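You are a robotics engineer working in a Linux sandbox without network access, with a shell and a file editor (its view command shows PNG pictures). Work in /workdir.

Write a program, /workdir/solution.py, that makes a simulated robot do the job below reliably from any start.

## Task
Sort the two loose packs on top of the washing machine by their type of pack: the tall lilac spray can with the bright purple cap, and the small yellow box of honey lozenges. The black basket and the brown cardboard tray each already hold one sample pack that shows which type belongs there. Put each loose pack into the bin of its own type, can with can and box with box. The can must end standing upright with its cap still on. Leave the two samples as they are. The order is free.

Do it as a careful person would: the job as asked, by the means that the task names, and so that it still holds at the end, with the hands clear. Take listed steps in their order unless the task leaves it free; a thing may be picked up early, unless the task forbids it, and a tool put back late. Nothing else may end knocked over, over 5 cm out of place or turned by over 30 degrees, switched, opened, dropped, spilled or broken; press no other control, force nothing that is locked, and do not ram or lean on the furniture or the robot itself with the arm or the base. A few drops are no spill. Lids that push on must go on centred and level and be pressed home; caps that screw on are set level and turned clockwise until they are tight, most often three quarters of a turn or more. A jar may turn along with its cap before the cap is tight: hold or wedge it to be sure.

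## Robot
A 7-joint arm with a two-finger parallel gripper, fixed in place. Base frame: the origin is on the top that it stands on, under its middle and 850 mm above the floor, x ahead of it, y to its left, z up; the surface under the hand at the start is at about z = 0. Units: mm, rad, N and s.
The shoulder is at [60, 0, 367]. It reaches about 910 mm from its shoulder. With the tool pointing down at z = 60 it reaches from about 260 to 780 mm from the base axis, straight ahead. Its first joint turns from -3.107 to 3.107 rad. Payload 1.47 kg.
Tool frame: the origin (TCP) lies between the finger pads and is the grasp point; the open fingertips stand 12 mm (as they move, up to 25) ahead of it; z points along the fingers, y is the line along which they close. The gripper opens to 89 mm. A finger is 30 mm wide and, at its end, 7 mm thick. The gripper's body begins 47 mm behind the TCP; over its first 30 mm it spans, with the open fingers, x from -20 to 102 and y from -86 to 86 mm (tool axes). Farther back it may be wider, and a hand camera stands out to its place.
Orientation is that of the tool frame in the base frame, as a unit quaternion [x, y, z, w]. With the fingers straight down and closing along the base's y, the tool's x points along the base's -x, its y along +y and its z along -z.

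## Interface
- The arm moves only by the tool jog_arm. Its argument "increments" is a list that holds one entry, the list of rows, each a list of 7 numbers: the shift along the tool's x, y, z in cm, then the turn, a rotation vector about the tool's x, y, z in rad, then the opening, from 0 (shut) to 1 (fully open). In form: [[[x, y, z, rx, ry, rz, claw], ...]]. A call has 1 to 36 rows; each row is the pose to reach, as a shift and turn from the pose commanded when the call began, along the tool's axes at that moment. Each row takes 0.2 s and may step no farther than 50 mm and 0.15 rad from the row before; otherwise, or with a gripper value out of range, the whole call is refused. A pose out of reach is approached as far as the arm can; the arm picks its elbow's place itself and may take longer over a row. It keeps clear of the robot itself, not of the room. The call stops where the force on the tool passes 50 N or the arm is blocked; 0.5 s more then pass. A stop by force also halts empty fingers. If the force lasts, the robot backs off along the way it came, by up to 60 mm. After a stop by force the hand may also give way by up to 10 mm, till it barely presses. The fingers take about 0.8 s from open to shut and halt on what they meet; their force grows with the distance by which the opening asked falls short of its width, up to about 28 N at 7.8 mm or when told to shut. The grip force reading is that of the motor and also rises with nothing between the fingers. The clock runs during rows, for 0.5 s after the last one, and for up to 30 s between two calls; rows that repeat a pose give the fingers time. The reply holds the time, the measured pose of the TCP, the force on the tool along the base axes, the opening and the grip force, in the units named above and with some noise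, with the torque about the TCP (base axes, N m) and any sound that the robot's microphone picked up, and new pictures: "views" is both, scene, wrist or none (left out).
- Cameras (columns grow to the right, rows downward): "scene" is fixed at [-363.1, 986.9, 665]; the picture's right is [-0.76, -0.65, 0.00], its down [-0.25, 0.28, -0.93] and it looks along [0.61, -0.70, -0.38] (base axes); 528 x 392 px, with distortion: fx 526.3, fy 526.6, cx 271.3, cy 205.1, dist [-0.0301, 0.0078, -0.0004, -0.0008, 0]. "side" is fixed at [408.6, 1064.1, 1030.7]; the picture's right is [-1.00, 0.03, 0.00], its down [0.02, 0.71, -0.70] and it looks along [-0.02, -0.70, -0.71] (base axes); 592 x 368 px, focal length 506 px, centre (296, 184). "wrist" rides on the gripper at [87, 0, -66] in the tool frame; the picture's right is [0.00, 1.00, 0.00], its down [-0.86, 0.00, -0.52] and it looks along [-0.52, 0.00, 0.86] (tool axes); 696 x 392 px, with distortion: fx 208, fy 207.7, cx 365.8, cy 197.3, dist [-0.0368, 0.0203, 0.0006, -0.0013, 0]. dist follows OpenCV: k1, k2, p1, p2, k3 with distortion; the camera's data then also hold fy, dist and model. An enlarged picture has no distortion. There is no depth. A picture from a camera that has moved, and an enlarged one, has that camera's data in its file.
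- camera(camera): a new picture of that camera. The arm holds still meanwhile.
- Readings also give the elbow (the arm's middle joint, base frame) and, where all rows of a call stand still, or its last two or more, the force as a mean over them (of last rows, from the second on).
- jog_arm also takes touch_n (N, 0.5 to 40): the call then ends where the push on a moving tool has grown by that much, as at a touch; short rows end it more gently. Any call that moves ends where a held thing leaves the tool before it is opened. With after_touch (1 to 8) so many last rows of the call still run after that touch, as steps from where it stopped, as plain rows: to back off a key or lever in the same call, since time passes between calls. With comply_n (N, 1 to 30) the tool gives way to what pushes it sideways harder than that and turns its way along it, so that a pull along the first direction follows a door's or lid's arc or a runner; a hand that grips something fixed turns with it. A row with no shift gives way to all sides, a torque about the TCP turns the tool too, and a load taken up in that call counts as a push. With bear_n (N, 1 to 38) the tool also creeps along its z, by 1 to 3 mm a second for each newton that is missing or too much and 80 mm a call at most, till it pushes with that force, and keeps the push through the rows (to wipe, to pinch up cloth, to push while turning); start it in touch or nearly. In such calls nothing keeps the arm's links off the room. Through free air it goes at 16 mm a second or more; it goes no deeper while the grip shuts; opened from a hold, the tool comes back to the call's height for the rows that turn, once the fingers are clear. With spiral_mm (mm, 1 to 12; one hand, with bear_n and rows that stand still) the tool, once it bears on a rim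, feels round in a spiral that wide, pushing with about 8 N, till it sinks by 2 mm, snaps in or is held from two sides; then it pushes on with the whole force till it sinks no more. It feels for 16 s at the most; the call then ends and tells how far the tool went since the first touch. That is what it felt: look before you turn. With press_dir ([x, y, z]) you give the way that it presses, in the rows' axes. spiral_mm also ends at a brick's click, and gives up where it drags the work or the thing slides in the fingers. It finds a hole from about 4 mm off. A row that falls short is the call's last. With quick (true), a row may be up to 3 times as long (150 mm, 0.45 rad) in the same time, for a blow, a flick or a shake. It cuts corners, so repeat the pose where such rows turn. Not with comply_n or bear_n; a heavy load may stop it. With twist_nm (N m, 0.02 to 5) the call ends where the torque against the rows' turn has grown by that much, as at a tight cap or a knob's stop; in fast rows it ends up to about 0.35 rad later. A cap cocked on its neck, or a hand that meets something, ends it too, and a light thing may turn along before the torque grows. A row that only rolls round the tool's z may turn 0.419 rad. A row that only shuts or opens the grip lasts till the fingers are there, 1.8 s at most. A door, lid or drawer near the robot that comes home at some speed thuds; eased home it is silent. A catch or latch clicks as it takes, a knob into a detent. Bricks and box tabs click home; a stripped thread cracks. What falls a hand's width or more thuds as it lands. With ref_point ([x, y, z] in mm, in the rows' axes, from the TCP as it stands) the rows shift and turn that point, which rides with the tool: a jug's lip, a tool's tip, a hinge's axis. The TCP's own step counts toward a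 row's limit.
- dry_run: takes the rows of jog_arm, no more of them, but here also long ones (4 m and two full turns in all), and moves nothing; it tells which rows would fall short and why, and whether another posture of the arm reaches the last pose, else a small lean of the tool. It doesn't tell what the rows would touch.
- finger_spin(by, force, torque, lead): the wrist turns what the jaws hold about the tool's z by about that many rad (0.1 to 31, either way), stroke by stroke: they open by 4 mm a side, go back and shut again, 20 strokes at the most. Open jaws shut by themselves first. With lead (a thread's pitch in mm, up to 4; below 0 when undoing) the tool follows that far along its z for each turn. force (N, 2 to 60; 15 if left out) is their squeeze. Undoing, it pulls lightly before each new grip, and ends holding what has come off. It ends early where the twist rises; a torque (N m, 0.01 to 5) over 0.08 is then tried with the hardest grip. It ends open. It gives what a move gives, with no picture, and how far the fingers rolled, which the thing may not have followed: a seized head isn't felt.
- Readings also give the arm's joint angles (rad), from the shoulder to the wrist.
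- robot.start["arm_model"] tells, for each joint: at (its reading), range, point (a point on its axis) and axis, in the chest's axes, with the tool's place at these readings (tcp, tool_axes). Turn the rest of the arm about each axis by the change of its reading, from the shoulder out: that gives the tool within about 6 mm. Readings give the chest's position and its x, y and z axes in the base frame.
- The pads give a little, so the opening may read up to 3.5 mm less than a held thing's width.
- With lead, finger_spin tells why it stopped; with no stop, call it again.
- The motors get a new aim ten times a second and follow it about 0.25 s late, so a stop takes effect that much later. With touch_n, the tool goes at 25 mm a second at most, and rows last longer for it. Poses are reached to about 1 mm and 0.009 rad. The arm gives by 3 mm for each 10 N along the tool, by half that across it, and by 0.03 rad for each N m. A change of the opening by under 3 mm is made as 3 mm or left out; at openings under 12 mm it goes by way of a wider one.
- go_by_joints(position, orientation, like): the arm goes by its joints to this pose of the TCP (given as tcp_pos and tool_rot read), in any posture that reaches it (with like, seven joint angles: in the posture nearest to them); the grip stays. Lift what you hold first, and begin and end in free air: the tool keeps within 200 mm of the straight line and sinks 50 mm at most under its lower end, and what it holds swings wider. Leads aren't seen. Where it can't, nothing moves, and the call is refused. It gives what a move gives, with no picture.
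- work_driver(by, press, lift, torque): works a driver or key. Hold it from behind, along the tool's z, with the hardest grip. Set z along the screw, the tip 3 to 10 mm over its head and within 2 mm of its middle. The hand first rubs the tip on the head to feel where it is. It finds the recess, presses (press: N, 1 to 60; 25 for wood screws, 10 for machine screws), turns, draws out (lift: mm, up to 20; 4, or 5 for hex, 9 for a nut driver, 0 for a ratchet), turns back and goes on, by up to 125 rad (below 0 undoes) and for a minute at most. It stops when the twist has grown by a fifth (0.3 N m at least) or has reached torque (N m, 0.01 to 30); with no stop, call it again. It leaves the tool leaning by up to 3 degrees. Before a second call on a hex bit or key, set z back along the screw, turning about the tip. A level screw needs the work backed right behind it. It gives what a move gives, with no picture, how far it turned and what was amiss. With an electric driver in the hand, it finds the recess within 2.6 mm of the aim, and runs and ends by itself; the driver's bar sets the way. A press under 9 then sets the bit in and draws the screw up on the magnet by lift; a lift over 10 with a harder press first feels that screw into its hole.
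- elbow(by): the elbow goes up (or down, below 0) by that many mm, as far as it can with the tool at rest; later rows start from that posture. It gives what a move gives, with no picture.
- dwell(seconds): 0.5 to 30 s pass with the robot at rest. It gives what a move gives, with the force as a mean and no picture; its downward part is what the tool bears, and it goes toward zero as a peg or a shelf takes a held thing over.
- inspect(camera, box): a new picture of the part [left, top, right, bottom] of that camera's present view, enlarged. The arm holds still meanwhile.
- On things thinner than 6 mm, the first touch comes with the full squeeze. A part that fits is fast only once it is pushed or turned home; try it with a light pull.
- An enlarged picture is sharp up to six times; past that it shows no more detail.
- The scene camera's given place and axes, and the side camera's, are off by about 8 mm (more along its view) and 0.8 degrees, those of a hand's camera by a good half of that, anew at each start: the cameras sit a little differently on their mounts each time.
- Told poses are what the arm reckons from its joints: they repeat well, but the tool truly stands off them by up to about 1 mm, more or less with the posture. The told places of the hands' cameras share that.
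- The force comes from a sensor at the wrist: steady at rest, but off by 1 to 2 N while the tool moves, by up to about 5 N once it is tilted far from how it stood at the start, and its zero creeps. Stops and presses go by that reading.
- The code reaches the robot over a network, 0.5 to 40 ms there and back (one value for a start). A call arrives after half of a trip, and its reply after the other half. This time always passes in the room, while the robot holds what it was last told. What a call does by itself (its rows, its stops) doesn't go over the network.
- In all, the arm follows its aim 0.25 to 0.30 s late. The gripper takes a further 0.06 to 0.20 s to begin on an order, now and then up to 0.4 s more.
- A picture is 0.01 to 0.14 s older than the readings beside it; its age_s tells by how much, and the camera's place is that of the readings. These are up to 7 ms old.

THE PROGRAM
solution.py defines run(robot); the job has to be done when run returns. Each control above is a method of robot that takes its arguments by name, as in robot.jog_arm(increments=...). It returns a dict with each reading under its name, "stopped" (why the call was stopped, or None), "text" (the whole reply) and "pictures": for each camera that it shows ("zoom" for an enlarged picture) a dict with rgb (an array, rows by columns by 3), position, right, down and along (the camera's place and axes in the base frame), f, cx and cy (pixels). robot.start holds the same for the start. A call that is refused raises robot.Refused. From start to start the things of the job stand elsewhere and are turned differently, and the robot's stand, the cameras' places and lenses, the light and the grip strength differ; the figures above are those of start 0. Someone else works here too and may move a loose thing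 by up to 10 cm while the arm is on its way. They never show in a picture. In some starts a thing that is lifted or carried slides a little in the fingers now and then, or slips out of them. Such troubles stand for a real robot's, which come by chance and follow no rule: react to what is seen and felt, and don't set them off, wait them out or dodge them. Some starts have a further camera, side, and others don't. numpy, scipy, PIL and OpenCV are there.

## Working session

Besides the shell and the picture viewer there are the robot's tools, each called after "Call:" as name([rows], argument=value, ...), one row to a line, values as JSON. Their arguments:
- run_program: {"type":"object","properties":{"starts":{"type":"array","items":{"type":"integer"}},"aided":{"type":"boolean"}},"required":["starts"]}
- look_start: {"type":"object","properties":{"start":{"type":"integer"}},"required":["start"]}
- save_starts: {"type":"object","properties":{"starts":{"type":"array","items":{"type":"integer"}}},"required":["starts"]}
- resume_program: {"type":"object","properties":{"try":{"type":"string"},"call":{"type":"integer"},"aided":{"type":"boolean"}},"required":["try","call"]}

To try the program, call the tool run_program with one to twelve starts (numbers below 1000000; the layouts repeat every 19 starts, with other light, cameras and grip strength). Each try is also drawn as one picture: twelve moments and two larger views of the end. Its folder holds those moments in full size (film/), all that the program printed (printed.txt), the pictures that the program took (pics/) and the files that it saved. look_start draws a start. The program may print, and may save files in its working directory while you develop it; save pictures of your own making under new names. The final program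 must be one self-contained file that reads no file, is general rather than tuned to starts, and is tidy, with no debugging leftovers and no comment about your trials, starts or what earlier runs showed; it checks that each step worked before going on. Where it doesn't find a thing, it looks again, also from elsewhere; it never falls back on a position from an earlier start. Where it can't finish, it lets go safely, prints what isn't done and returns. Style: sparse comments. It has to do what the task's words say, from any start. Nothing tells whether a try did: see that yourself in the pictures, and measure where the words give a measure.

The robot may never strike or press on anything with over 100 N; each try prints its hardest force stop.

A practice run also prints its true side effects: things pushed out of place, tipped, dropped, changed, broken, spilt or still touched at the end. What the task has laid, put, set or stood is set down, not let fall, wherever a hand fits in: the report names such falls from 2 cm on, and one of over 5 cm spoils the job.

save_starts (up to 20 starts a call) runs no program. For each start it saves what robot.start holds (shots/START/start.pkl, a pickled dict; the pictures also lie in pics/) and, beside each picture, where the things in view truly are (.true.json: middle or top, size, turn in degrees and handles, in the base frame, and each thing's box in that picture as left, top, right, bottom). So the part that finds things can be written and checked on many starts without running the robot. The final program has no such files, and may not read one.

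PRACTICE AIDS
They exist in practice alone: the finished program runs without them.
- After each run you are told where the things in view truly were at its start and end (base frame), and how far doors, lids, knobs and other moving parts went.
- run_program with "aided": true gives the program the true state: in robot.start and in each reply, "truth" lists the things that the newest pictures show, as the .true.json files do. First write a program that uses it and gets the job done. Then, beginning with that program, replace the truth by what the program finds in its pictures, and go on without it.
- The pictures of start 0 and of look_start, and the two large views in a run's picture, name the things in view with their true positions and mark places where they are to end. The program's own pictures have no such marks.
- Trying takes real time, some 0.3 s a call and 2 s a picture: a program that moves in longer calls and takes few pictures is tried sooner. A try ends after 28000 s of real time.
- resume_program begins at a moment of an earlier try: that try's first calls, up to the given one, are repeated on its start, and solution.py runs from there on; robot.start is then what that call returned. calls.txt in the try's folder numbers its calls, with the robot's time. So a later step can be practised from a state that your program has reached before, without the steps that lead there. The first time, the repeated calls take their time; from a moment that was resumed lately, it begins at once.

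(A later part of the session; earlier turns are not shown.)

```bash
cd /workdir; cat src/c_sight.py
```

```text
# ---------------------------------------------------------------- pictures

# Soft limits (none, full, full, none) of hue in degrees, of saturation and of brightness.
ANY = (-2, -1, 2, 3)
COLOURS = {"purple": ((252, 260, 284, 294), (0.45, 0.6, 2, 3), (0.08, 0.15, 2, 3)),
           "lilac": ((208, 216, 252, 260), (0.1, 0.17, 0.85, 0.95), (0.13, 0.22, 2, 3)),
           "yellow": ((35, 42, 62, 69), (0.2, 0.33, 2, 3), (0.2, 0.32, 2, 3)),
           "brown": ((-5, 5, 24, 30), (0.28, 0.42, 2, 3), (0.05, 0.1, 0.55, 0.7)),
           "plum": ((255, 264, 300, 318), (0.12, 0.2, 0.5, 0.62), (0.08, 0.15, 0.7, 0.85)),
           "cream": ((32, 40, 64, 74), (0.07, 0.12, 0.3, 0.42), (0.25, 0.4, 2, 3)),
           "green": ((66, 78, 125, 145), (0.05, 0.1, 2, 3), (0.12, 0.22, 2, 3)),
           "orange": ((10, 17, 34, 40), (0.33, 0.46, 2, 3), (0.06, 0.13, 2, 3)),
           "black": ((-200, -190, 190, 200), ANY, (-2, -1, 0.17, 0.32)),
           "red": ((-22, -12, 8, 14), (0.45, 0.65, 2, 3), (0.2, 0.33, 2, 3)),
           "blue": ((208, 216, 234, 242), (0.45, 0.65, 2, 3), (0.2, 0.33, 2, 3))}
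COARSE = 4


def colour_masks(rgb):
    smooth = cv2.blur(rgb, (5, 5))
    _, saturation, value = cv2.split(cv2.cvtColor(smooth, cv2.COLOR_RGB2HSV))
    grey = smooth[(saturation < 0.09) & (value > 0.5) & (value < 0.97)]
    if len(grey) > 2000:
        rgb = rgb / np.median(grey / grey.mean(1, keepdims=True), 0)
    hue, saturation, value = cv2.split(cv2.cvtColor(cv2.GaussianBlur(rgb, (0, 0), 0.7), cv2.COLOR_RGB2HSV))
    masks = {}
    for colour, limits in COLOURS.items():
        middle = np.mean(limits[0])
        channels = middle + wrap(hue - middle, 360), saturation, value
        masks[colour] = np.prod([np.interp(*pair, (0, 1, 1, 0)) for pair in zip(channels, limits)], 0, np.float32)
    masks["carton"] = np.maximum(masks["yellow"], masks["brown"])
    return masks


def camera_pose(picture):
    return np.array([picture[key] for key in ("right", "down", "along", "position")], float)


def sample(image, pixels):
    """Interpolated values at rows of pixel positions."""
    return cv2.remap(image, pixels.astype(np.float32), None, cv2.INTER_LINEAR, borderMode=cv2.BORDER_REPLICATE)


class Part:
    """A convex piece of one colour, with points along its edges."""

    def __init__(self, vertices, colour, spacing, bare_axis=None, glossy=False):
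        hull = ConvexHull(vertices)
        planes, face = np.unique(hull.equations.round(4) + 0.0, axis=0, return_inverse=True)
        self.colour, self.normals, self.offsets = colour, planes[:, :3], -planes[:, 3]
        self.painted = np.ones(len(planes), bool) if bare_axis is None else np.abs(planes[:, bare_axis]) < 0.5
        self.middle, self.size = vertices.mean(0), np.sort(np.ptp(vertices, axis=0))[1]
        face, marks = face.ravel(), []
        for a, corner in np.ndindex(len(face), 3):
            left, right = face[a], face[hull.neighbors[a, corner]]
            if left < right:
                start, end = vertices[np.delete(hull.simplices[a], corner)]
                count = int(np.linalg.norm(end - start) / spacing) + 1
                step = (end - start) / count
                sense = np.sign(step @ np.cross(planes[left, :3], planes[right, :3]))
                marks += [(start + (k + 0.5) * step, sense * step, left, right) for k in range(count)]
        self.points, self.steps, self.left, self.right = map(np.array, zip(*marks))
        self.glossy_rim = glossy & ((self.normals[self.left] * self.normals[self.right]).sum(1) < 0.2)

    def outline(self, poses):
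        """Where its colour ends, for poses in a camera's frame: pose index, points and steps along the edge."""
        eye = invert(poses)[:, 3]
        facing = (eye @ self.normals.T - self.offsets) / np.linalg.norm(eye - self.middle, axis=1, keepdims=True)
        lit = ((facing > 0) & self.painted).astype(np.int8)
        sense = lit[:, self.left] - lit[:, self.right]
        # A grazed glossy face mirrors the room, so its colour ends short of the rim.
        sense *= ~self.glossy_rim | (np.maximum(facing[:, self.left], facing[:, self.right]) > 0.5)
        which, mark = np.nonzero(sense)
        points = (self.points @ poses[:, :3])[which, mark] + poses[which, 3]
        return which, points, (self.steps @ poses[:, :3])[which, mark] * sense[which, mark, None]

    def depth(self, pose, rays, hollow=False):
        """How far ahead each of a camera's rays meets it."""
        room = self.offsets - self.normals @ invert(pose)[3]
        slope = rays @ (self.normals @ pose[:3]).T + 1e-9
        entries = np.where(slope < 0, room / slope, -np.inf)
        near, far = entries.max(-1), np.where(slope > 0, room / slope, np.inf).min(-1)
        through_top = hollow & (entries[..., np.argmax(self.normals[:, 2])] == near)
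        return np.where((near < far) & (near > 0), np.where(through_top, far, near), np.inf)


def lathe(*profile):
    return np.concatenate([ring(radius, z, 20) for radius, z in profile])


def bin_part(name, colour):
    b, angles = BINS[name], np.radians(np.add.outer([0, 90, 180, 270], [0, 30, 60, 90]))
    centres = np.array([(1, 1, 0), (-1, 1, 0), (-1, -1, 0), (1, -1, 0)]) * (np.append(b.half, 0) - b.corner)
    levels = [centres[:, None] + heading(angles) * (b.corner - b.taper * (b.height - z)) + z * UP for z in (0, b.height)]
    return Part(np.reshape(levels, (-1, 3)), colour, 24)


def knob_part(x, colour):
    oval = ring(1, 0, 12)[:, [0, 2, 1]] * (10.5, 0, 22) + (x, 0, TAP_HEIGHT)
    return Part(np.concatenate([oval + (0, y, 0) for y in (-3, 3)]), colour, 20)


def can_parts(height, cap_colour, colour, foot):
    top, neck = height / 2, height / 2 - CAP_HEIGHT - 2
    return [Part(lathe((26.7, neck), (26.4, top - 6), (23, top)), cap_colour, 12, glossy=True),
            Part(lathe((CAN_RADIUS, foot - top), (CAN_RADIUS, neck)), colour, 20, bare_axis=2)]


SHAPES = {"basket": [bin_part("basket", "black")],
          "tray": [bin_part("tray", "orange")],
          "can": can_parts(CAN_HEIGHT, "purple", "lilac", 0),
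          "box": [Part(CORNERS * BOX_HALF, "yellow", 8, bare_axis=0), Part(CORNERS * BOX_HALF, "carton", 12)],
          "sample can": can_parts(SAMPLE_CAN_HEIGHT, "plum", "cream", 38),
          "sample box": [Part(np.maximum(CORNERS * SAMPLE_BOX_HALF, (-99, -99, -33)), "green", 8)],
          "taps": [knob_part(-TAP_SPACING / 2, "red"), knob_part(TAP_SPACING / 2, "blue")]}
PLATE_PART = Part(CORNERS * (141, 170, 50) + (0, 32, 50), "black", 1000)
FIXED_BALLS = np.array(chain(36, (-105, 160, 100), (-105, 160, 1200), gap=30) + chain(56, (60, 0, 130), (60, 0, 340)))


@dataclass
class Outline:
    """Points on a part's edge as one camera sees them."""
    which: np.ndarray
    points: np.ndarray
    pixels: np.ndarray
    outward: np.ndarray
    share: np.ndarray
    visible: np.ndarray


class View:
    """One picture without distortion, with its colour masks."""

    def __init__(self, camera, picture):
        self.camera, self.f, self.centre = camera, picture["f"], np.array([picture["cx"], picture["cy"]])
        self.told = self.pose = camera_pose(picture)
        rgb = np.asarray(picture["rgb"], np.float32) / 255
        self.size = np.array(rgb.shape[1::-1])
        lens, ideal = (np.array([[self.f, 0, self.centre[0]], [0, fy, self.centre[1]], [0, 0, 1]])
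                       for fy in (picture.get("fy", self.f), self.f))
        source = cv2.initUndistortRectifyMap(lens, np.array(picture.get("dist", np.zeros(5)), float), None, ideal,
                                             rgb.shape[1::-1], cv2.CV_32FC2)[0]
        self.rgb = sample(rgb, source)
        self.masks = colour_masks(self.rgb)
        self.blank = ((source < 3) | (source > self.size - 4)).any(-1)[COARSE // 2::COARSE, COARSE // 2::COARSE]
        self.rays = self.ray((np.moveaxis(np.indices(self.blank.shape)[::-1], 0, -1) + 0.5) * COARSE)
        self.robot, self.things = None, {}

    def ray(self, pixels):
        return np.concatenate([(pixels - self.centre) / self.f, np.ones_like(pixels[..., :1], float)], -1)

    def seen_from(self, poses):
        return compose(poses, invert(self.pose))

    def add_robot(self, q, opening):
        links, balls = link_poses(q[None])[0], ARM_BALLS + [hand_balls(opening)]
        centres = np.concatenate([FIXED_BALLS[:, :3]] + [to_world(b[:, :3], link) for b, link in zip(balls, links)])
        centres, radii = to_local(centres, self.pose), np.concatenate([FIXED_BALLS, *balls])[:, 3]
        rays, graze = unit(self.rays), (centres ** 2).sum(1) - radii ** 2
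        along = rays @ centres[graze > 0].T
        depth = np.where(along > np.sqrt(graze[graze > 0]), along, np.inf).min(-1) * rays[..., 2]
        self.robot = np.where(self.blank, 0, np.minimum(depth, PLATE_PART.depth(self.seen_from(NO_GRIP), self.rays)))

    def add_thing(self, name, pose):
        self.things[name] = np.min([part.depth(self.seen_from(pose), self.rays, name in BINS) for part in SHAPES[name]], 0)

    def cover(self, name):
        """Depth of whatever may hide the named thing; the robot's black parts hide the basket at any depth."""
        robot = np.where(np.isfinite(self.robot), 0, np.inf) if name == "basket" else self.robot
        depth = np.min([robot] + [depth for other, depth in self.things.items() if other != name], 0)
        return cv2.erode(np.minimum(depth, 1e5).astype(np.float32), np.ones((2, 2)))

    def outline(self, part, poses, cover):
        which, points, steps = part.outline(self.seen_from(poses))
        z = np.maximum(points[:, 2:], 1)
        pixels = self.centre + self.f * points[:, :2] / z
        plane = np.cross(unit(points), steps)
        length = np.linalg.norm(plane, axis=1)
        cell = np.clip(pixels // COARSE, 0, np.array(cover.shape[::-1]) - 1).astype(int)
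        visible = (z[:, 0] > 20) & (z[:, 0] < cover[cell[:, 1], cell[:, 0]] + 6)
        visible &= ((pixels > 3) & (pixels < self.size - 4)).all(1)
        share = length / np.bincount(which, length + 1e-9)[which]
        return Outline(which, points, pixels, unit(plane[:, :2]), share, visible)

    def agreement(self, name, poses, cover, tolerance):
        """For each pose, the share of the thing's outline that the colours bear out, and the share in view."""
        borne, shown = np.zeros((2, len(poses)))
        for part in SHAPES[name]:
            edge = self.outline(part, poses, cover)
            i = np.flatnonzero(edge.visible)
            reach = np.clip(tolerance * part.size * self.f / edge.points[i, 2], 2, 60)
            offsets = np.maximum(reach[:, None] * (0.3, 1), 1.2)[..., None] * edge.outward[i, None]
            spots = np.rint(edge.pixels[i, None] + [-offsets, offsets]).astype(int).clip(0, self.size - 1)
            inside, outside = self.masks[part.colour][spots[..., 1], spots[..., 0]]
            fit = (inside * (1 - 0.8 * outside)).mean(1)
            borne += np.bincount(edge.which[i], edge.share[i] * fit, len(poses))
            shown += np.bincount(edge.which[i], edge.share[i], len(poses))
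        return np.array([borne, shown]) / len(SHAPES[name])

    def edges(self, part, pose, cover, reach):
        """Edges found near a part's outline: its points, their pixels' gradients, and the edges' offsets."""
        edge = self.outline(part, pose[None], cover)
        points, pixels, outward = (x[edge.visible] for x in (edge.points, edge.pixels, edge.outward))
        if not len(points):
            return points, points, np.zeros(0)
        scale = self.f / points[:, 2:]
        reach = reach * (1 + 0.7 * scale)
        stride, steps = np.maximum(reach / 12, 0.7), np.arange(-20, 21)
        lines = pixels[:, None] + (stride * steps)[..., None] * outward[:, None]
        colour, rgb = np.cumsum(sample(self.masks[part.colour], lines), 1), sample(self.rgb, lines)
        contrast = (colour[:, 6:-7] - colour[:, 1:-12] - colour[:, 13:] + colour[:, 8:-5]) / 5
        change = np.linalg.norm(rgb[:, 2:] - rgb[:, :-2], axis=-1)
        nearness = np.exp(-(stride * steps[7:-6] / reach) ** 2)
        rows, best = np.arange(len(points)), np.argmax(contrast * np.sqrt(change[:, 6:-5]) * nearness, 1)
        around = best[:, None] + np.arange(5, 10)
        weight = np.take_along_axis(change, around - 1, 1) ** 3 + 1e-9
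        offset = (weight * steps[around]).sum(1) / weight.sum(1) * stride[:, 0]
        found = (contrast[rows, best] > 0.35) & (np.abs(offset) < 1.5 * reach[:, 0])
        gradient = scale * np.column_stack([outward, -(outward * points[:, :2]).sum(1) / points[:, 2]])
        return points[found], gradient[found], offset[found]


# ---------------------------------------------------------------- where the things are

# Standard deviations of shifts and turns along x, y and z.
CAMERA_DOUBT = {"wrist": (3.5, 3.5, 6, 0.007, 0.007, 0.005),
                "scene": (7, 7, 12, 0.012, 0.012, 0.01),
                "side": (7, 7, 12, 0.012, 0.012, 0.01)}
ARM_DOUBT = (1.3, 1.3, 1.1, 0.002, 0.002, 0.002)
TAPS_DOUBT = (50, 50, 2, 0.004, 0.004, 0.025)
RESTING_DOUBT = (25, 25, 1, 0.004, 0.004, 0.25)
RELEASED_DOUBT = (6, 6, 3, 0.08, 0.08, 0.1)
GRIP_DOUBT = (3, 0.7, 3, 0.015, 0.04, 0.015)
SLIDING_DOUBT = (2, 0.3, 2, 0.003, 0.012, 0.003)
SINKING_DOUBT = 12.0
DRIFT = (0.5, 0.5, 0.1, 0.0005, 0.0005, 0.005)
SLOT = {name: slice(6 * k, 6 * k + 6) for k, name in enumerate([*CAMERA_DOUBT, "arm", *SHAPES])}
# Rounds of the search: poses kept, tolerance of the outline as a share of the thing's size, jitter.
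SEARCH_ROUNDS = [(100, 0.3, 1.0), (50, 0.3, 0.8), (50, 0.25, 0.5), (25, 0.2, 0.3), (10, 0.15, 0.2), (5, 0.15, 0.1),
                 (1, 0.15, 0.0)]


def inside(name, pose, points, margin=0.0):
    """Whether points lie over a bin."""
    return (np.abs(to_local(points, pose)[..., :2]) < np.subtract(BINS[name].half, margin)).all(-1)


def leverage(points, slope, camera, pose):
    """How far edges in a picture move as a pose shifts and turns in the frame that the camera is given in."""
    push = slope @ camera[:3]
    return np.hstack([push, np.cross(to_world(points, camera) - pose[3], push)])


class Scene:
    """Estimates of the things' poses and of the cameras' mounting errors, filtered over all looks.

    A held pack's pose is kept in the tool's frame. Things are sighted once the wrist camera has
    borne them out, and missed when the pictures should show them but don't.
    """

    def __init__(self, picture, rng):
        self.rng, self.held, self.told_tool = rng, None, NO_GRIP
        self.onlooker = np.array(picture["position"], float)
        self.poses, self.covariance = {}, np.eye(6 * len(SLOT))
        self.trust, self.sighted, self.missed = dict.fromkeys(SHAPES, 0.0), set(), set()
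        for camera, doubt in CAMERA_DOUBT.items():
            self.assume(camera, NO_GRIP, doubt)

    def assume(self, name, pose, doubt):
        self.poses[name] = pose
        self.covariance[SLOT[name]] = self.covariance[:, SLOT[name]] = 0
        self.loosen(name, doubt)

    def loosen(self, name, doubt):
        self.covariance[SLOT[name], SLOT[name]] += np.diag(np.square(doubt))

    def settle(self, name, pose):
        self.assume(name, pose, TAPS_DOUBT if name == "taps" else RESTING_DOUBT)
        self.trust[name] = 0.0
        self.sighted.discard(name)

    def take(self, pack, grip):
        self.held = pack
        self.assume(pack, grip, GRIP_DOUBT)

    def put(self, tool):
        self.assume(self.held, compose(self.poses[self.held], tool), RELEASED_DOUBT)
        self.sighted.discard(self.held)
        self.trust[self.held], self.held = 0.0, None

    def forget(self, name):
        del self.poses[name]
        self.sighted.discard(name)
        self.missed.discard(name)
        if name == self.held:
            self.held = None

    def parent(self, name):
        return self.poses["arm"] if name == self.held else NO_GRIP

    @property
    def world(self):
        return {name: compose(self.poses[name], self.parent(name)) for name in SHAPES if name in self.poses}

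    def wall_side(self):
        """The basket's frame with y towards the wall, which is away from the robot, the camera and the packs."""
        world = self.world
        pose = world.get("basket", world.get("tray", level_pose(450, 0, np.pi / 2)))
        in_front = np.array([0 * UP, self.onlooker] + [world[pack][3] for pack in ("box", "can") if pack in world])
        return moved(pose, 0, np.pi * UP) if to_local(in_front, pose)[:, 1].clip(-200, 200).sum() > 0 else pose

    def update(self, pictures, q, opening):
        views = [View(*item) for item in pictures.items() if item[0] in CAMERA_DOUBT]
        self.told_tool = tool_pose(q)
        self.assume("arm", self.told_tool, ARM_DOUBT)
        self.aim(views)
        for view in views:
            view.add_robot(q, opening)
            for name, pose in self.world.items():
                view.add_thing(name, pose)
        for name in SHAPES:
            self.loosen(name, SLIDING_DOUBT if name == self.held else DRIFT)
            self.search(name, views)
        if self.held:
            sinking = np.append(SINKING_DOUBT * self.told_tool[:3, 2] * (1, 0, 1), np.zeros(3))
            self.covariance[SLOT[self.held], SLOT[self.held]] += np.outer(sinking, sinking)
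        self.refine(views)
        for name, pose in self.world.items():
            borne, shown = np.array([v.agreement(name, pose[None], v.cover(name), 0.15)[:, 0] for v in views]).T
            confirmed = {v.camera for v, ok in zip(views, borne > np.maximum(0.4 * shown, 0.15)) if ok}
            self.trust[name] = max(self.trust[name], (borne - 0.35 * shown).sum())
            if "wrist" in confirmed:
                self.sighted.add(name)
            if confirmed:
                self.missed.discard(name)
            elif shown.sum() > 0.5 and borne.sum() < 0.25 * shown.sum():
                self.missed.add(name)
        return views

    def aim(self, views):
        for view in views:
            view.pose = compose(self.poses[view.camera], view.told)
            if view.camera == "wrist":
                view.pose = compose(compose(view.pose, invert(self.told_tool)), self.poses["arm"])

    def plausible(self, name, places):
        usable = np.hypot(places[:, 0], places[:, 1]) < 1200
        if name.startswith("sample"):
            usable &= np.any([inside(b, self.poses[b], places, -120) for b in BINS if b in self.poses], 0)
        if name == "taps":
            usable &= (np.abs(to_local(places, self.wall_side())[:, :2] - (-160, 250)) < (180, 210)).all(1)
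        return usable

    def seeds(self, name, views):
        """Spots (x, y, yaw) and ways to rest that put a part of the thing behind a pixel of its colour."""
        ways = np.array(stances(name) if name in HALF_SIZES else [NO_GRIP])
        spots, kinds, count = [np.zeros((0, 3))], [np.zeros(0, int)], 1500 // len(SHAPES[name])
        for view, part in itertools.product(views, SHAPES[name]):
            blobs = cv2.connectedComponents((view.masks[part.colour] > 0.6).astype(np.uint8))[1]
            rows, columns = np.nonzero(blobs)
            if len(rows) < 8:
                continue
            weight = np.bincount(blobs[rows, columns])[blobs[rows, columns]] ** -0.4
            drawn = self.rng.choice(len(rows), count, p=weight / weight.sum())
            rays = view.ray(np.column_stack([columns[drawn], rows[drawn]])) @ view.pose[:3]
            kind, yaw = self.rng.integers(-1, len(ways), size=count).clip(0), self.rng.uniform(-np.pi, np.pi, count)
            if name == "taps":
                yaw[:] = yaw_of(self.wall_side())
            marks = part.points[self.rng.integers(len(part.points), size=count)]
            marks = part.middle + (marks - part.middle) * self.rng.uniform(0, 1, (count, 1))
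            marks = to_world(marks[:, None], compose(ways[kind], level_pose(0, 0, yaw)))[:, 0]
            distance = (marks[:, 2] - view.pose[3, 2]) / np.minimum(rays[:, 2], -1e-3)
            places = view.pose[3] + distance[:, None] * rays - marks
            usable = (distance > 0) & self.plausible(name, places)
            spots.append(np.column_stack([places[:, :2], yaw])[usable])
            kinds.append(kind[usable])
        return np.concatenate(spots), ways[np.concatenate(kinds)]

    def placed(self, name, spots, ways):
        """Poses for spots on the table or, for the held pack, in the plane between the pads."""
        if name == self.held:
            plane = make_pose(UP, np.array([0.0, 1.0, 0.0]), self.poses[name][3])
            return compose(compose(ways, invert(plane)), compose(level_pose(*spots.T), plane))
        floor = np.zeros(len(spots))
        for b in set(BINS) & set(self.poses):
            floor[inside(b, self.poses[b], spots * (1, 1, 0))] = BIN_FLOOR * (name in HALF_SIZES)
        return compose(ways, level_pose(*spots.T, floor))

    def search(self, name, views):
        """Look for a pose that explains the pictures clearly better than the present estimate."""
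        covers, known, held = [view.cover(name) for view in views], self.poses.get(name), name == self.held

        def score(poses, tolerance=0.15):
            odd = 0.6 * np.linalg.norm(turn_between(known, poses), axis=1) if held else 0.08 * (abs(poses[:, 2, 2]) < 0.5)
            poses = compose(poses, self.parent(name))
            borne, shown = sum(v.agreement(name, poses, cover, tolerance) for v, cover in zip(views, covers))
            return borne - 0.35 * shown - odd

        if held:
            stride = np.array([5, 5, 0.08])
            spots, ways = 1.6 * stride * self.rng.normal(size=(600, 3)), np.array([known] * 600)
        else:
            stride = np.array((24, 24, 0.1) if name in BINS else (12, 12, 0.25 * (name != "taps")))
            spots, ways = self.seeds(name, views)
        if not len(spots):
            return
        for keep, tolerance, jitter in SEARCH_ROUNDS:
            best = np.argsort(-score(self.placed(name, spots, ways), tolerance))[:keep].repeat(500 // keep)
            spots, ways = spots[best] + jitter * stride * self.rng.normal(size=(len(best), 3)), ways[best]
        found, needed = self.placed(name, spots[:1], ways[:1]), 0.1
        if known is not None:
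            nudges = self.rng.normal(size=(80, 3)) * ((1.5, 0.5, 1.5) if held else (3, 3, 1))
            old = score(shifted(np.array([known] * 80), nudges)).max()
            far = np.linalg.norm(found[0, 3] - known[3]) > 130 and old > -0.08 and name not in self.missed
            needed = max(needed, old + (0.1 if held else 0.2), far * self.trust[name])
        if score(found)[0] > needed:
            if held:
                self.take(name, found[0])
            else:
                self.settle(name, found[0])
            for view in views:
                view.add_thing(name, self.world[name])

    def refine(self, views):
        """An iterated Kalman update from the edges in the pictures."""
        prior, information = dict(self.poses), np.linalg.inv(self.covariance)
        covers = {(view, name): view.cover(name) for view in views for name in self.world}
        change = np.zeros(len(information))
        for reach in (10, 8, 6, 4, 3, 2.5, 2, 2):
            hessian, gradient, world = information.copy(), information @ change, self.world
            for (view, name), cover in covers.items():
                found = [view.edges(part, world[name], cover, reach) for part in SHAPES[name]]
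                points, slope, offset = (np.concatenate(x) for x in zip(*found))
                if len(offset) < 5:
                    continue
                rows = np.zeros((len(offset), len(change)))
                to_parent = compose(view.pose, invert(self.parent(name)))
                riding = (name == self.held) - (view.camera == "wrist")
                rows[:, SLOT[name]] = leverage(points, slope, to_parent, self.poses[name])
                rows[:, SLOT[view.camera]] = -leverage(points, slope, NO_GRIP, NO_GRIP)
                rows[:, SLOT["arm"]] = riding * leverage(points, slope, view.pose, self.poses["arm"])
                noise = np.hypot(0.6, 0.5 * view.f / points[:, 2]) * max(reach / 3, 1)
                weight = min(1, 15 / len(offset)) / noise ** 2 / (1 + (offset / (1.5 * noise)) ** 2)
                hessian += rows.T @ (weight[:, None] * rows)
                gradient -= rows.T @ (weight * offset)
            change -= np.linalg.solve(hessian, gradient)
            self.poses = {name: moved(pose, *change[SLOT[name]].reshape(2, 3)) for name, pose in prior.items()}
            self.aim(views)
        self.covariance = np.linalg.inv(hessian)
```

```bash
cd /workdir; cat src/b_world.py; cat src/d_motion.py
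```

```text
# ---------------------------------------------------------------- the things and the room

CAN_RADIUS, CAN_HEIGHT, CAP_HEIGHT, SAMPLE_CAN_HEIGHT = 27.0, 245.0, 50.0, 201.0
BOX_HALF = np.array([42.5, 12.0, 35.0])
SAMPLE_BOX_HALF = np.array([50.0, 15.0, 45.0])
BIN_FLOOR = 4.0
TAP_SPACING, TAP_HEIGHT = 140.0, 170.0
WASHER_HALF = (260.0, 210.0)


@dataclass
class Bin:
    half: tuple
    height: float
    corner: float
    taper: float
    wall: float


BINS = {"tray": Bin((150.0, 80.0), 35.0, 11.0, 0.02, 4.0),
        "basket": Bin((125.0, 74.5), 118.0, 33.0, 0.145, 6.0)}
HALF_SIZES = {"can": np.array([CAN_RADIUS, CAN_RADIUS, CAN_HEIGHT / 2]),
              "sample can": np.array([CAN_RADIUS, CAN_RADIUS, SAMPLE_CAN_HEIGHT / 2]),
              "box": BOX_HALF, "sample box": SAMPLE_BOX_HALF}
CORNERS = np.array(list(itertools.product((-1.0, 1.0), repeat=3)))


def ring(radius, z, count=24):
    return heading(np.arange(count) * 2 * np.pi / count) * radius + z * UP


def load_balls(pack):
    if pack == "can":
        z = CAN_HEIGHT / 2
        rim = [(*p, 5) for p in ring(CAN_RADIUS - 3, 4 - z, 8)]
        return np.array(chain(CAN_RADIUS + 1, (0, 0, 27 - z), (0, 0, z - 20)) + rim)
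    core = [(x, 0, z, 13) for x in (-30, -10, 10, 30) for z in (-23, 0, 23)]
    return np.array(core + [(*p, 5) for p in CORNERS * (BOX_HALF - 3)])


def stances(name):
    """The ways in which a pack can rest, as poses of its middle over the origin; upright first."""
    x, y, z = np.eye(3)
    axes = [(x, z), (-z, x)] if name.endswith("can") else [(x, z), (x, y), (-z, x)]
    poses = [make_pose(a, b, np.zeros(3)) for a, b in axes]
    return [shifted(pose, UP * (np.abs(pose[:3, 2]) @ HALF_SIZES[name])) for pose in poses]


def is_upright(pose):
    return pose[2, 2] > 0.97


def thing_solid(name, pose, margin, hollow=True):
    if name in BINS:
        b = BINS[name]
        if hollow:
            return solid(pose, b.half, (0, b.height), b.corner, b.taper, b.wall, margin)
        return solid(pose, b.half, (0, b.height), b.corner, b.taper, margin=margin)
    half = HALF_SIZES[name]
    if name.endswith("can") and is_upright(pose):
        return solid(pose, half, (0, pose[3, 2] + half[2]), CAN_RADIUS, margin=margin)
    along = pose[np.argmax(np.hypot(pose[:3, 0], pose[:3, 1]) * half)]
    frame = level_pose(*pose[3, :2], np.arctan2(along[1], along[0]))
    extent = np.abs(to_local(to_world(CORNERS * half, pose), frame)).max(0)
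    return solid(frame, extent, (0, extent[2]), margin=margin)


def room_solids(taps, margin):
    """Furniture about the taps' frame: x runs along the wall towards the dryer, y into the wall."""
    blocks = [((-2000, 2000), (55, 900), (0, 2000)),        # wall
              ((-90, 90), (-12, 60), (0, 195)),             # taps and hoses
              ((-135, 135), (40, 60), (0, 262)),            # panel behind the taps
              ((-2000, 2000), (-170, 900), (508, 2000)),    # shelf and what stands on it
              ((-2000, -270), (-110, 60), (0, 2000)),       # shelf bracket and sink tap
              ((-2000, -315), (-620, 60), (0, 70)),         # sink
              ((410, 2000), (-620, 60), (0, 70))]           # things on the dryer
    solids = []
    for x, y, z in blocks:
        middle = compose(level_pose(np.mean(x), np.mean(y), 0), taps)
        solids.append(solid(middle, (np.ptp(x) / 2 + margin, np.ptp(y) / 2 + margin), z))
    return solids


def washer_top(world):
    return compose(level_pose(0, -330, 0), world["taps"])


def obstacles(world, margin, skip=(), hollow=True):
    things = [thing_solid(name, pose, margin, hollow) for name, pose in world.items()
              if name != "taps" and name not in skip]
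    return things + room_solids(world["taps"], max(margin, 10))


# ---------------------------------------------------------------- grasps and placements

STANDOFF = 95.0
APPROACH_PLAY = {"can": 35.0, "box": 26.0}
RELEASE_PLAY = {"can": 28.0, "box": 11.0}
WITHDRAWAL = 92.0
OVER_RIM = 24.0
DRAG_HOVER = 50.0
ROOMINESS = {("box", "basket"): 1, ("can", "tray"): 2}
# Degrees that the fingers point down, and mm over the can's middle; the further ones suit a lying can.
CAN_GRIPS = [(2, 25), (2, 40), (10, 30), (19, 42), (27, 44)]
LYING_CAN_GRIPS = [(2, 5), (12, 10), (2, -20), (2, -50), (-20, 0), (-20, -40)]


def grip_options(pack, pose):
    """Poses of the pack in the tool's frame, the cost of each, and the width between the pads."""
    x, y, z = np.eye(3)
    tools, costs = [], []
    if pack == "can":
        choices = CAN_GRIPS if is_upright(pose) else CAN_GRIPS + LYING_CAN_GRIPS
        for (degrees, height), camera in itertools.product(choices, (1, -1)):
            pitch = np.radians(degrees)
            along = np.cos(pitch) * x - np.sin(pitch) * z
            tools.append(make_pose(camera * np.cross(along, y), along, height * z - 5 * along))
            costs.append(900 * abs(pitch - 0.15) + 1200 * (camera < 0) + 30 * max(25 - height, 0))
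        return invert(np.array(tools)), np.array(costs), 2 * CAN_RADIUS
    tall = np.argmax(np.abs(pose[:3, 2]))
    across, lengthwise = sorted({0, 1, 2} - {tall}, key=lambda axis: BOX_HALF[axis])
    width = 2 * BOX_HALF[across]
    up, ahead = np.eye(3)[tall] * np.sign(pose[tall, 2]), np.eye(3)[lengthwise]
    tilts = (-24, -12, 0, 8, 16, 24) if across == 1 else range(-60, 61, 12)
    for tilt, depth in itertools.product(np.radians(tilts), (35, 29, 23)):
        along = np.sin(tilt) * ahead - np.cos(tilt) * up
        sunk = min(depth, 2 * BOX_HALF[tall] - 5 - 15 * abs(np.sin(tilt)))
        tips = (BOX_HALF[tall] - sunk) * up + 12 * np.sin(tilt) * ahead
        tools.append(make_pose(np.cos(tilt) * ahead + np.sin(tilt) * up, along, tips - finger_reach(width) * along))
        costs.append(300 * abs(tilt) + 7 * (35 - depth) ** 2)
    return invert(np.array(tools)), np.array(costs), width


def twins(pack, pose):
    """Poses in which the pack may be taken: those that look the same, and a box rocked by the fingers."""
    if pack == "can":
        return compose(level_pose(0, 0, np.radians(range(0, 360, 5))), pose)
    tall = np.argmax(np.abs(pose[:3, 2]))
    poses = [pose, moved(pose, 0, np.pi * pose[tall])]
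    if tall == 1:
        return np.array(poses)
    rock = np.cross(pose[1], UP)
    return np.array([moved(p, 20 * np.cross(UP, rock) * angle + 8 * abs(angle) * UP, rock * angle)
                     for p in poses for angle in (0, -0.13, 0.13, -0.26, 0.26)])


def resting_ways(pack, site):
    """Poses in which the pack may be set down, and their costs; on the washer it is to be taken again."""
    if pack == "box":
        ways = np.array(stances(pack) + [moved(pose, 0, [np.pi, 0, 0]) for pose in stances(pack)])
        return ways, np.tile((0, 0 if site in BINS else 8000, 0), 2)
    upright, lying = stances(pack)
    ways = np.array([upright] if site in BINS else [upright, lying, moved(lying, 0, [np.pi, 0, 0])])
    return ways, 8000 * (ways[:, 2, 2] < 0.5)


def within_reach(tool):
    return np.linalg.norm(tool[:, 3] - 247 * tool[:, 2] - [60, 0, 367], axis=1) < 720


def draw(score, group, count, rng, softness):
    """Indices of entries with a low score, spread over the groups."""
    usable = np.flatnonzero(np.isfinite(score))
    if not len(usable):
        return usable
    score, group = score[usable], group[usable]
    lowest = np.full(group.max() + 1, np.inf)
    np.minimum.at(lowest, group, score)
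    weight = np.exp((lowest[group] - score) / softness)
    weight *= np.exp((score.min() - lowest[group]) / 1500) / np.bincount(group, weight)[group]
    return rng.choice(usable, count, p=weight / weight.sum())


@dataclass
class Visits:
    """Ways to a contact pose and away from it, as the postures before, at and after it."""
    before: np.ndarray
    at: np.ndarray
    after: np.ndarray
    grip: np.ndarray
    cost: np.ndarray

    def __getitem__(self, i):
        return Visits(self.before[i], self.at[i], self.after[i], self.grip[i], self.cost[i])


@dataclass
class Plan:
    handling: "Handling"
    cost: float
    grip: np.ndarray
    travel: np.ndarray
    pick: Visits
    carry: np.ndarray
    place: Visits


class Handling:
    """Plans how one pack gets from where it is into a bin, or onto the washer's free top."""

    def __init__(self, world, pack, site, width, rng):
        self.world, self.pack, self.site, self.width, self.rng = world, pack, site, width, rng
        if site in BINS:
            self.floor, self.half = shifted(world[site], BIN_FLOOR * UP), BINS[site].half
            self.rise = BINS[site].height + OVER_RIM - BIN_FLOOR
        else:
            self.floor, self.half, self.rise = washer_top(world), WASHER_HALF, 50
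        balls, near = load_balls(pack), obstacles(world, 1, [pack])
        opening = min(width + APPROACH_PLAY[pack], FULL_OPENING)
        self.travel = Space(obstacles(world, 10, hollow=False), opening)
        self.approach = Space(near, opening, arm_solids=[thing_solid(pack, world[pack], 5)])
        self.hold = Space(near, width, balls)
        self.carry = Space(obstacles(world, 7, [pack]), width, balls, pack == "can" and is_upright(world[pack]),
                           load_solids=[TABLE])
        self.release = Space(near, min(width + RELEASE_PLAY[pack], FULL_OPENING))

    def hand_cost(self, space, tools):
        cost = np.full(len(tools), np.inf)
        usable = within_reach(tools) & (tools[:, 2, 2] < 0.02)
        gaps = space.hand_gaps(tools[usable])
        cost[usable] = np.where(gaps.min(1) > 0, 1500 * tightness(gaps), np.inf)
        return cost

    def postures(self, space, tools, near):
        if not len(tools):
            raise NoWay
        q, valid = solve_postures(tools, near, self.rng)
        valid &= space.gaps(q).min(1) > 0
        if not valid.any():
            raise NoWay
        return q[valid], valid

    def picks(self, near, grips, grip_cost, count):
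        poses = twins(self.pack, self.world[self.pack])
        grip, twin = np.indices((len(grips), len(poses))).reshape(2, -1)
        tools = compose(invert(grips[grip]), poses[twin])
        cost = grip_cost[grip] + 3000 * np.abs(tools[:, 1, 2])
        drawn = draw(cost + self.hand_cost(self.approach, tools), grip, count, self.rng, 600)
        q, valid = self.postures(self.approach, tools[drawn], near)
        grip, tools, cost = grip[drawn[valid]], tools[drawn[valid]], cost[drawn[valid]]
        before, way_in = slide(self.approach, q, shifted(tools, -STANDOFF * tools[:, 2]))
        slant = self.rng.choice([0, 0, 0.25, 0.7], len(q))
        lift = UP + slant[:, None] * heading(self.rng.uniform(-np.pi, np.pi, len(q)))
        lift *= self.rng.choice([45, 60, 100, 140], (len(q), 1))
        after, way_out = slide(self.hold, q, shifted(tools, lift), grips[grip], leaving=True)
        ends = self.travel.rate(before[:, None]) + self.carry.rate(after[:, None], grips[grip])
        return Visits(before, q, after, grip, cost + way_in + way_out + ends + 1500 * slant)

    def rests(self, grips, count):
        """Tool poses that set the pack down with room to spare, their grips and their costs."""
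        rng, balls = self.rng, load_balls(self.pack)
        ways, way_cost = resting_ways(self.pack, self.site)
        grip, way = np.indices((len(grips), len(ways))).reshape(2, -1)
        downward = np.flatnonzero(compose(invert(grips[grip]), ways[way])[:, 2, 2] < 0.02)
        if not len(downward):
            raise NoWay
        drawn = rng.choice(downward, 12 * count)
        grip, way = grip[drawn], way[drawn]
        spots = rng.uniform(-1, 1, (len(grip), 3)) * [*np.subtract(self.half, 45), np.pi]
        solids = obstacles(self.world, 1, [self.pack], hollow=self.site in BINS) + [PLATE]
        for size, jitter in ((3 * count, 1.0), (3 * count, 0.4), (count, 0.0)):
            rests = compose(ways[way], compose(level_pose(*spots.T), self.floor))
            tools = compose(invert(grips[grip]), rests)
            room = solid_gaps(to_world(balls[:, :3], rests), balls[:, 3], solids).min(1)
            room = np.minimum(room, (self.half - np.abs(spots[:, :2])).min(1))
            cost = way_cost[way] + 1500 * tightness(room[:, None] / ROOMINESS.get((self.pack, self.site), 3))
            score = np.where(room > 4, cost + self.hand_cost(self.release, tools), np.inf)
            sector = (wrap(spots[:, 2]) // (np.pi / 4) + 4).astype(int)
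            drawn = draw(score - way_cost[way], 9 * (len(ways) * grip + way) + sector, size, rng, 200)
            if not len(drawn):
                raise NoWay
            grip, way = grip[drawn], way[drawn]
            spots = spots[drawn] + rng.normal(size=(size, 3)) * [6, 6, 0.1] * jitter
        return tools[drawn], grip, cost[drawn]

    def places(self, near, grips, count):
        tools, grip, cost = self.rests(grips, count)
        q, valid = self.postures(self.release, tools, near)
        tools, grip, cost, n = tools[valid], grip[valid], cost[valid], len(q)
        over = shifted(tools, self.rise * UP)
        back = -tools[:, 2]
        if self.pack == "box":
            back = unit(back + UP * self.rng.choice([0, 9], (n, 1)))
            lean = self.rng.choice([0, 0.2, 0.35, 0.5], (n, 1))
            away = yaw_of(self.world["taps"]) + self.rng.normal(0, 0.7, n)
            over = moved(over, 30 * lean * UP, lean * heading(away))
        before, way_in = slide(self.hold, q, over, grips[grip], steps=10)
        after, way_out = slide(self.release, q, shifted(tools, WITHDRAWAL * back))
        return Visits(before, q, after, grip, cost + way_in + way_out + self.carry.rate(before[:, None], grips[grip]))

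    def plan(self, q, grips, grip_cost=None, count=2000):
        """The cheapest whole motion; without costs of grips, the one grip is already taken."""
        if grip_cost is None:
            picks = Visits(q[None], q[None], q[None], np.zeros(1, int), np.zeros(1))
        else:
            picks = self.picks(q, grips, grip_cost, count)
        picks = picks[shortlist(picks.cost + 1.5 * joint_distance(picks.before, q), picks.at, 300, 20)]
        used, picks.grip = np.unique(picks.grip, return_inverse=True)
        grips = grips[used]
        places = self.places(picks.after[self.rng.integers(len(picks.cost), size=count)], grips, count)
        i, j = np.nonzero((picks.grip[:, None] == places.grip) & np.isfinite(places.cost))
        guess = (picks.cost[i] + places.cost[j] + 1.5 * joint_distance(picks.before[i], q)
                 + 2 * joint_distance(picks.after[i], places.before[j]))
        best = shortlist(guess, np.hstack([picks.at[i], places.at[j]]), 16)
        picks, places = picks[i[best]], places[j[best]]
        carries, cost = connect(self.carry, picks.after, places.before, grips[picks.grip], self.rng)
        travels = carries[:, :1]
        if grip_cost is not None:
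            travels, travel_cost = connect(self.travel, q, picks.before, NO_GRIP, self.rng)
            cost += travel_cost
        cost += picks.cost + places.cost
        k = shortlist(cost, places.at, 1)[0]
        return Plan(self, cost[k], grips[picks.grip[k]], travels[k], picks[k], carries[k], places[k])

    def descent(self, q, grip, way, withdrawal, count=300):
        """The pack's poses on its way down, moved a little to where the latest estimates leave most room."""
        jitter = self.rng.normal(size=(count, 4)) * (6, 6, 0, 0.06) * self.rng.uniform(0, 1, (count, 1))
        way = [moved(pose, jitter[:, :3], jitter[:, 3:] * UP) for pose in way]
        q, cost = np.array([q] * count), 10 * np.linalg.norm(jitter, axis=1)
        for poses in way:
            tools = compose(invert(grip), poses)
            q, step_cost = slide(self.hold, q, tools, grip, leaving=True)
            cost += step_cost
        cost += slide(self.release, q, shifted(tools, withdrawal), leaving=True)[1]
        best = shortlist(cost, q, 1)[0]
        return [poses[best] for poses in way]


def way_out(world, held, q, width, rng, count=600):
    """The end of a straight move that brings the hand clear of everything; None if it is clear already."""
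    load = load_balls(held) if held else None
    grip = compose(world[held], invert(tool_pose(q))) if held else NO_GRIP
    near = Space(obstacles(world, 1, [held]), width, load, load_solids=[TABLE])
    free = Space(obstacles(world, 10, [held], hollow=False), width if held else FULL_OPENING, load, load_solids=[TABLE])
    if free.gaps(q[None], grip).min() > 6:
        return None
    tool = tool_pose(q)
    biases = np.array([0 * UP, 30 * UP, -30 * tool[2], 3 * UP, -3 * tool[2]])
    directions = unit(biases[rng.integers(len(biases), size=count)] + rng.normal(size=(count, 3)) * (1, 1, 0.4))
    targets = shifted(np.array([tool] * count), directions * rng.uniform(20, 170, (count, 1)))
    ends, cost = slide(near, np.array([q] * count), targets, grip, steps=12, leaving=True)
    cost += 3000 * tightness(free.gaps(ends, grip) - 8)
    return targets[np.argmin(cost)] if np.isfinite(cost).any() else None


def way_to_drag(world, pack, q, rng, count=2000):
    """A path to just over a hemmed-in pack, and the shift by which the fingertips may draw it into the open."""
    pose, balls, solids = world[pack], load_balls(pack), obstacles(world, 1, [pack])
    near, free = Space(solids, 0), Space(obstacles(world, 10, hollow=False), 0)
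    ways = heading(rng.uniform(-np.pi, np.pi, count))
    if pack == "can":
        ways = np.sign(ways[:, :1]) * unit(pose[2] * (1, 1, 0))
    shifts = ways * rng.uniform(40, 130, (count, 1))
    room = np.array([solid_gaps(to_world(balls[:, :3], pose) + share * shifts[:, None], balls[:, 3], solids + [PLATE])
                     for share in np.linspace(0, 1, 8)]).min(2)
    along = unit(rng.normal(size=(count, 3)) * (0.5, 0.5, 0) - UP)
    tools = make_pose(unit(np.cross(along, rng.normal(size=(count, 3)))), along, pose[3] * (1, 1, 2))
    tip = np.column_stack([np.clip(tools[:, :2, 2] / -0.15, -1, 1) * (15, 7), np.full(count, finger_reach(0))])
    tools = shifted(tools, -(tip[:, None] @ tools[:, :3])[:, 0])
    at, valid = solve_postures(tools, q, rng)
    valid &= (room > np.minimum(room[0] - 1, 4)).all(0)
    valid &= (np.abs(to_local(pose[3] + shifts, washer_top(world))[:, :2]) < WASHER_HALF).all(1)
    if not valid.any():
        raise NoWay
    at, tools, shifts = at[valid], tools[valid], shifts[valid]
    over, cost = slide(near, at, shifted(tools, DRAG_HOVER * UP))
    end, drag_cost = slide(near, at, shifted(tools, shifts))
    cost += drag_cost + slide(near, end, shifted(tools, shifts + DRAG_HOVER * UP))[1] + free.rate(over[:, None])
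    cost += 1000 * tools[:, 2, 2] - 50 * np.minimum(room[-1, valid], 120)
    best = shortlist(cost + 1.5 * joint_distance(over, q), at, 10)
    paths, path_cost = connect(free, q, over[best], NO_GRIP, rng)
    k = shortlist(cost[best] + path_cost, at[best], 1)[0]
    return paths[k], free, shifts[best[k]]


def way_to_view(solids, q, opening, mount, points, worth, earlier, rng, count=1500):
    """A path to a posture from which the wrist camera sees as much of the points' worth as it can."""
    space = Space(solids, opening)
    slope = rng.uniform(0.7, 1.55, (count, 1))
    along = heading(rng.uniform(-np.pi, np.pi, count)) * np.cos(slope) - UP * np.sin(slope)
    aim = np.average(points, 0, worth) + rng.normal(size=(count, 3)) * (60, 60, 0)
    cameras = make_pose(unit(np.cross(along, rng.normal(size=(count, 3)))), along,
                        aim - along * rng.uniform(280, 480, (count, 1)))
    goals, valid = solve_postures(compose(invert(mount), cameras), q, rng)
    goals, cameras = goals[valid], cameras[valid]
    if not len(goals):
        raise NoWay
    x, y, z = np.moveaxis(to_local(points, cameras), -1, 0)
    framed = (np.abs(x) < 1.3 * z) & (y > -0.8 * z) & (y < np.where(np.abs(x) < 0.3 * z, 0.6, 0.15) * z)
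    sights = points[:, None] + np.linspace(0.1, 0.8, 12)[:, None] * (cameras[:, None, None, 3] - points[:, None])
    blocked = solid_gaps(sights.reshape(-1, 12, 3), np.zeros(12), [PLATE, COLUMN, MAST]).min(1) < 10
    cost = (framed & ~blocked.reshape(framed.shape)) @ -worth
    for position in earlier:
        cost += 10 * np.maximum(200 - np.linalg.norm(cameras[:, 3] - position, axis=1), 0)
    best = shortlist(cost + space.rate(goals[:, None]) + 1.5 * joint_distance(goals, q), goals, 10)
    paths, path_cost = connect(space, q, goals[best], NO_GRIP, rng)
    return paths[shortlist(cost[best] + path_cost, goals[best], 1)[0]], space

# ---------------------------------------------------------------- moving the robot


class Interrupted(Exception):
    """A step did not end as planned, so the job has to be looked at anew."""


class Arm:
    def __init__(self, robot):
        self.robot, self.reading = robot, robot.start
        self.opening = FULL_OPENING

    @property
    def q(self):
        return np.array(self.reading["joint angles"], float)

    @property
    def tool(self):
        return tool_pose(self.q)

    @property
    def width(self):
        return self.reading["grip_width"]

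    def jog(self, poses, **options):
        """Run rows through these tool poses; returns why the call was stopped, if it was."""
        here, claw = self.tool, float(np.clip(self.opening / FULL_OPENING, 0, 1))
        shifts = (poses[:, 3] - here[3]) @ here[:3].T / 10
        turns = turn_between(here, poses) @ here[:3].T
        rows = [[*map(float, shift), *map(float, turn), claw] for shift, turn in zip(shifts, turns)]
        self.reading = self.robot.jog_arm(increments=[rows], views="none", **options)
        return self.reading["stopped"]

    def set_opening(self, opening):
        self.opening = opening
        self.jog(np.array([self.tool] * 2))

    def wait(self, seconds):
        self.reading = self.robot.dwell(seconds=seconds)

    def move(self, target, stride=20.0, **options):
        """Go straight to a tool pose; returns why it stopped short, if it did."""
        while True:
            here = self.tool
            length = max(np.linalg.norm(target[3] - here[3]), 250 * np.linalg.norm(turn_between(here, target)))
            poses = straight_poses(here, target, int(length / stride) + 1)
            stopped = self.jog(poses[:36], **options)
            if stopped or len(poses) <= 36:
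                return stopped

    def go(self, target, stride=20.0, **options):
        stopped = self.move(target, stride, **options)
        if stopped or np.linalg.norm(self.tool[3] - target[3]) > 6:
            raise Interrupted(stopped or "the arm fell short")

    def swivel(self, posture):
        """Bring the elbow round to the given posture while the tool stays where it is."""
        for _ in range(4):
            q = self.q
            direction = swivel_direction(q[None])[0]
            amount = (posture - q) @ direction
            if abs(amount) < 0.1:
                return
            like = track((q + np.clip(amount, -0.3, 0.3) * direction)[None], self.tool[None, None])[0][0, -1]
            try:
                self.reading = self.robot.go_by_joints(position=self.reading["tcp_pos"],
                                                       orientation=self.reading["tool_rot"], like=like.tolist())
            except self.robot.Refused:
                return
            if self.reading["stopped"]:
                raise Interrupted(self.reading["stopped"])
            if np.abs(self.q - q).max() < 0.02:
                return

    def follow(self, path, space, grip=NO_GRIP):
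        """Follow a joint path by rows, setting the elbow right wherever the rows would stray from it."""
        path = pace(path, 26.0 if space.load is None else 18.0)
        poses, planned = tool_pose(path), space.gaps(path, grip)
        floor = np.minimum(np.maximum(np.minimum(planned, COMFORT) - 9, 0), planned - 3)

        def clear_rows(first):
            rows = slice(first + 1, first + 15)
            ahead, sound = (x[0, 1:] for x in track(self.q[None], poses[None, rows]))
            good = sound & (space.gaps(ahead, grip) > floor[rows]).all(1)
            good[3:] &= np.abs(ahead - path[rows]).max(1)[3:] < 0.35
            return len(good) if good.all() else np.argmin(good)

        done = 0
        while done < len(path) - 1:
            if clear_rows(done) < min(8, len(path) - 1 - done):
                self.swivel(path[done])
            count = max(clear_rows(done), int(np.abs(self.q - path[done]).max() < 0.12))
            if not count:
                raise Interrupted("the elbow is off its path")
            stopped = self.jog(poses[done + 1:done + 1 + count])
            done += count
            if stopped or np.linalg.norm(self.tool[3] - poses[done, 3]) > 10:
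                raise Interrupted(stopped or "the arm fell short")
        self.swivel(path[-1])


def pace(path, stride):
    """Postures along a path, one for each row."""
    poses = tool_pose(path)
    steps = np.max([np.linalg.norm(np.diff(poses[:, 3], axis=0), axis=1),
                    260 * np.linalg.norm(turn_between(poses[:-1], poses[1:]), axis=1),
                    200 * np.abs(np.diff(path, axis=0)).max(1)], 0)
    along = np.concatenate([[0], np.cumsum(steps + 1e-6)])
    marks = np.linspace(0, along[-1], int(along[-1] / stride) + 2)
    return np.column_stack([np.interp(marks, along, joint) for joint in path.T])
```

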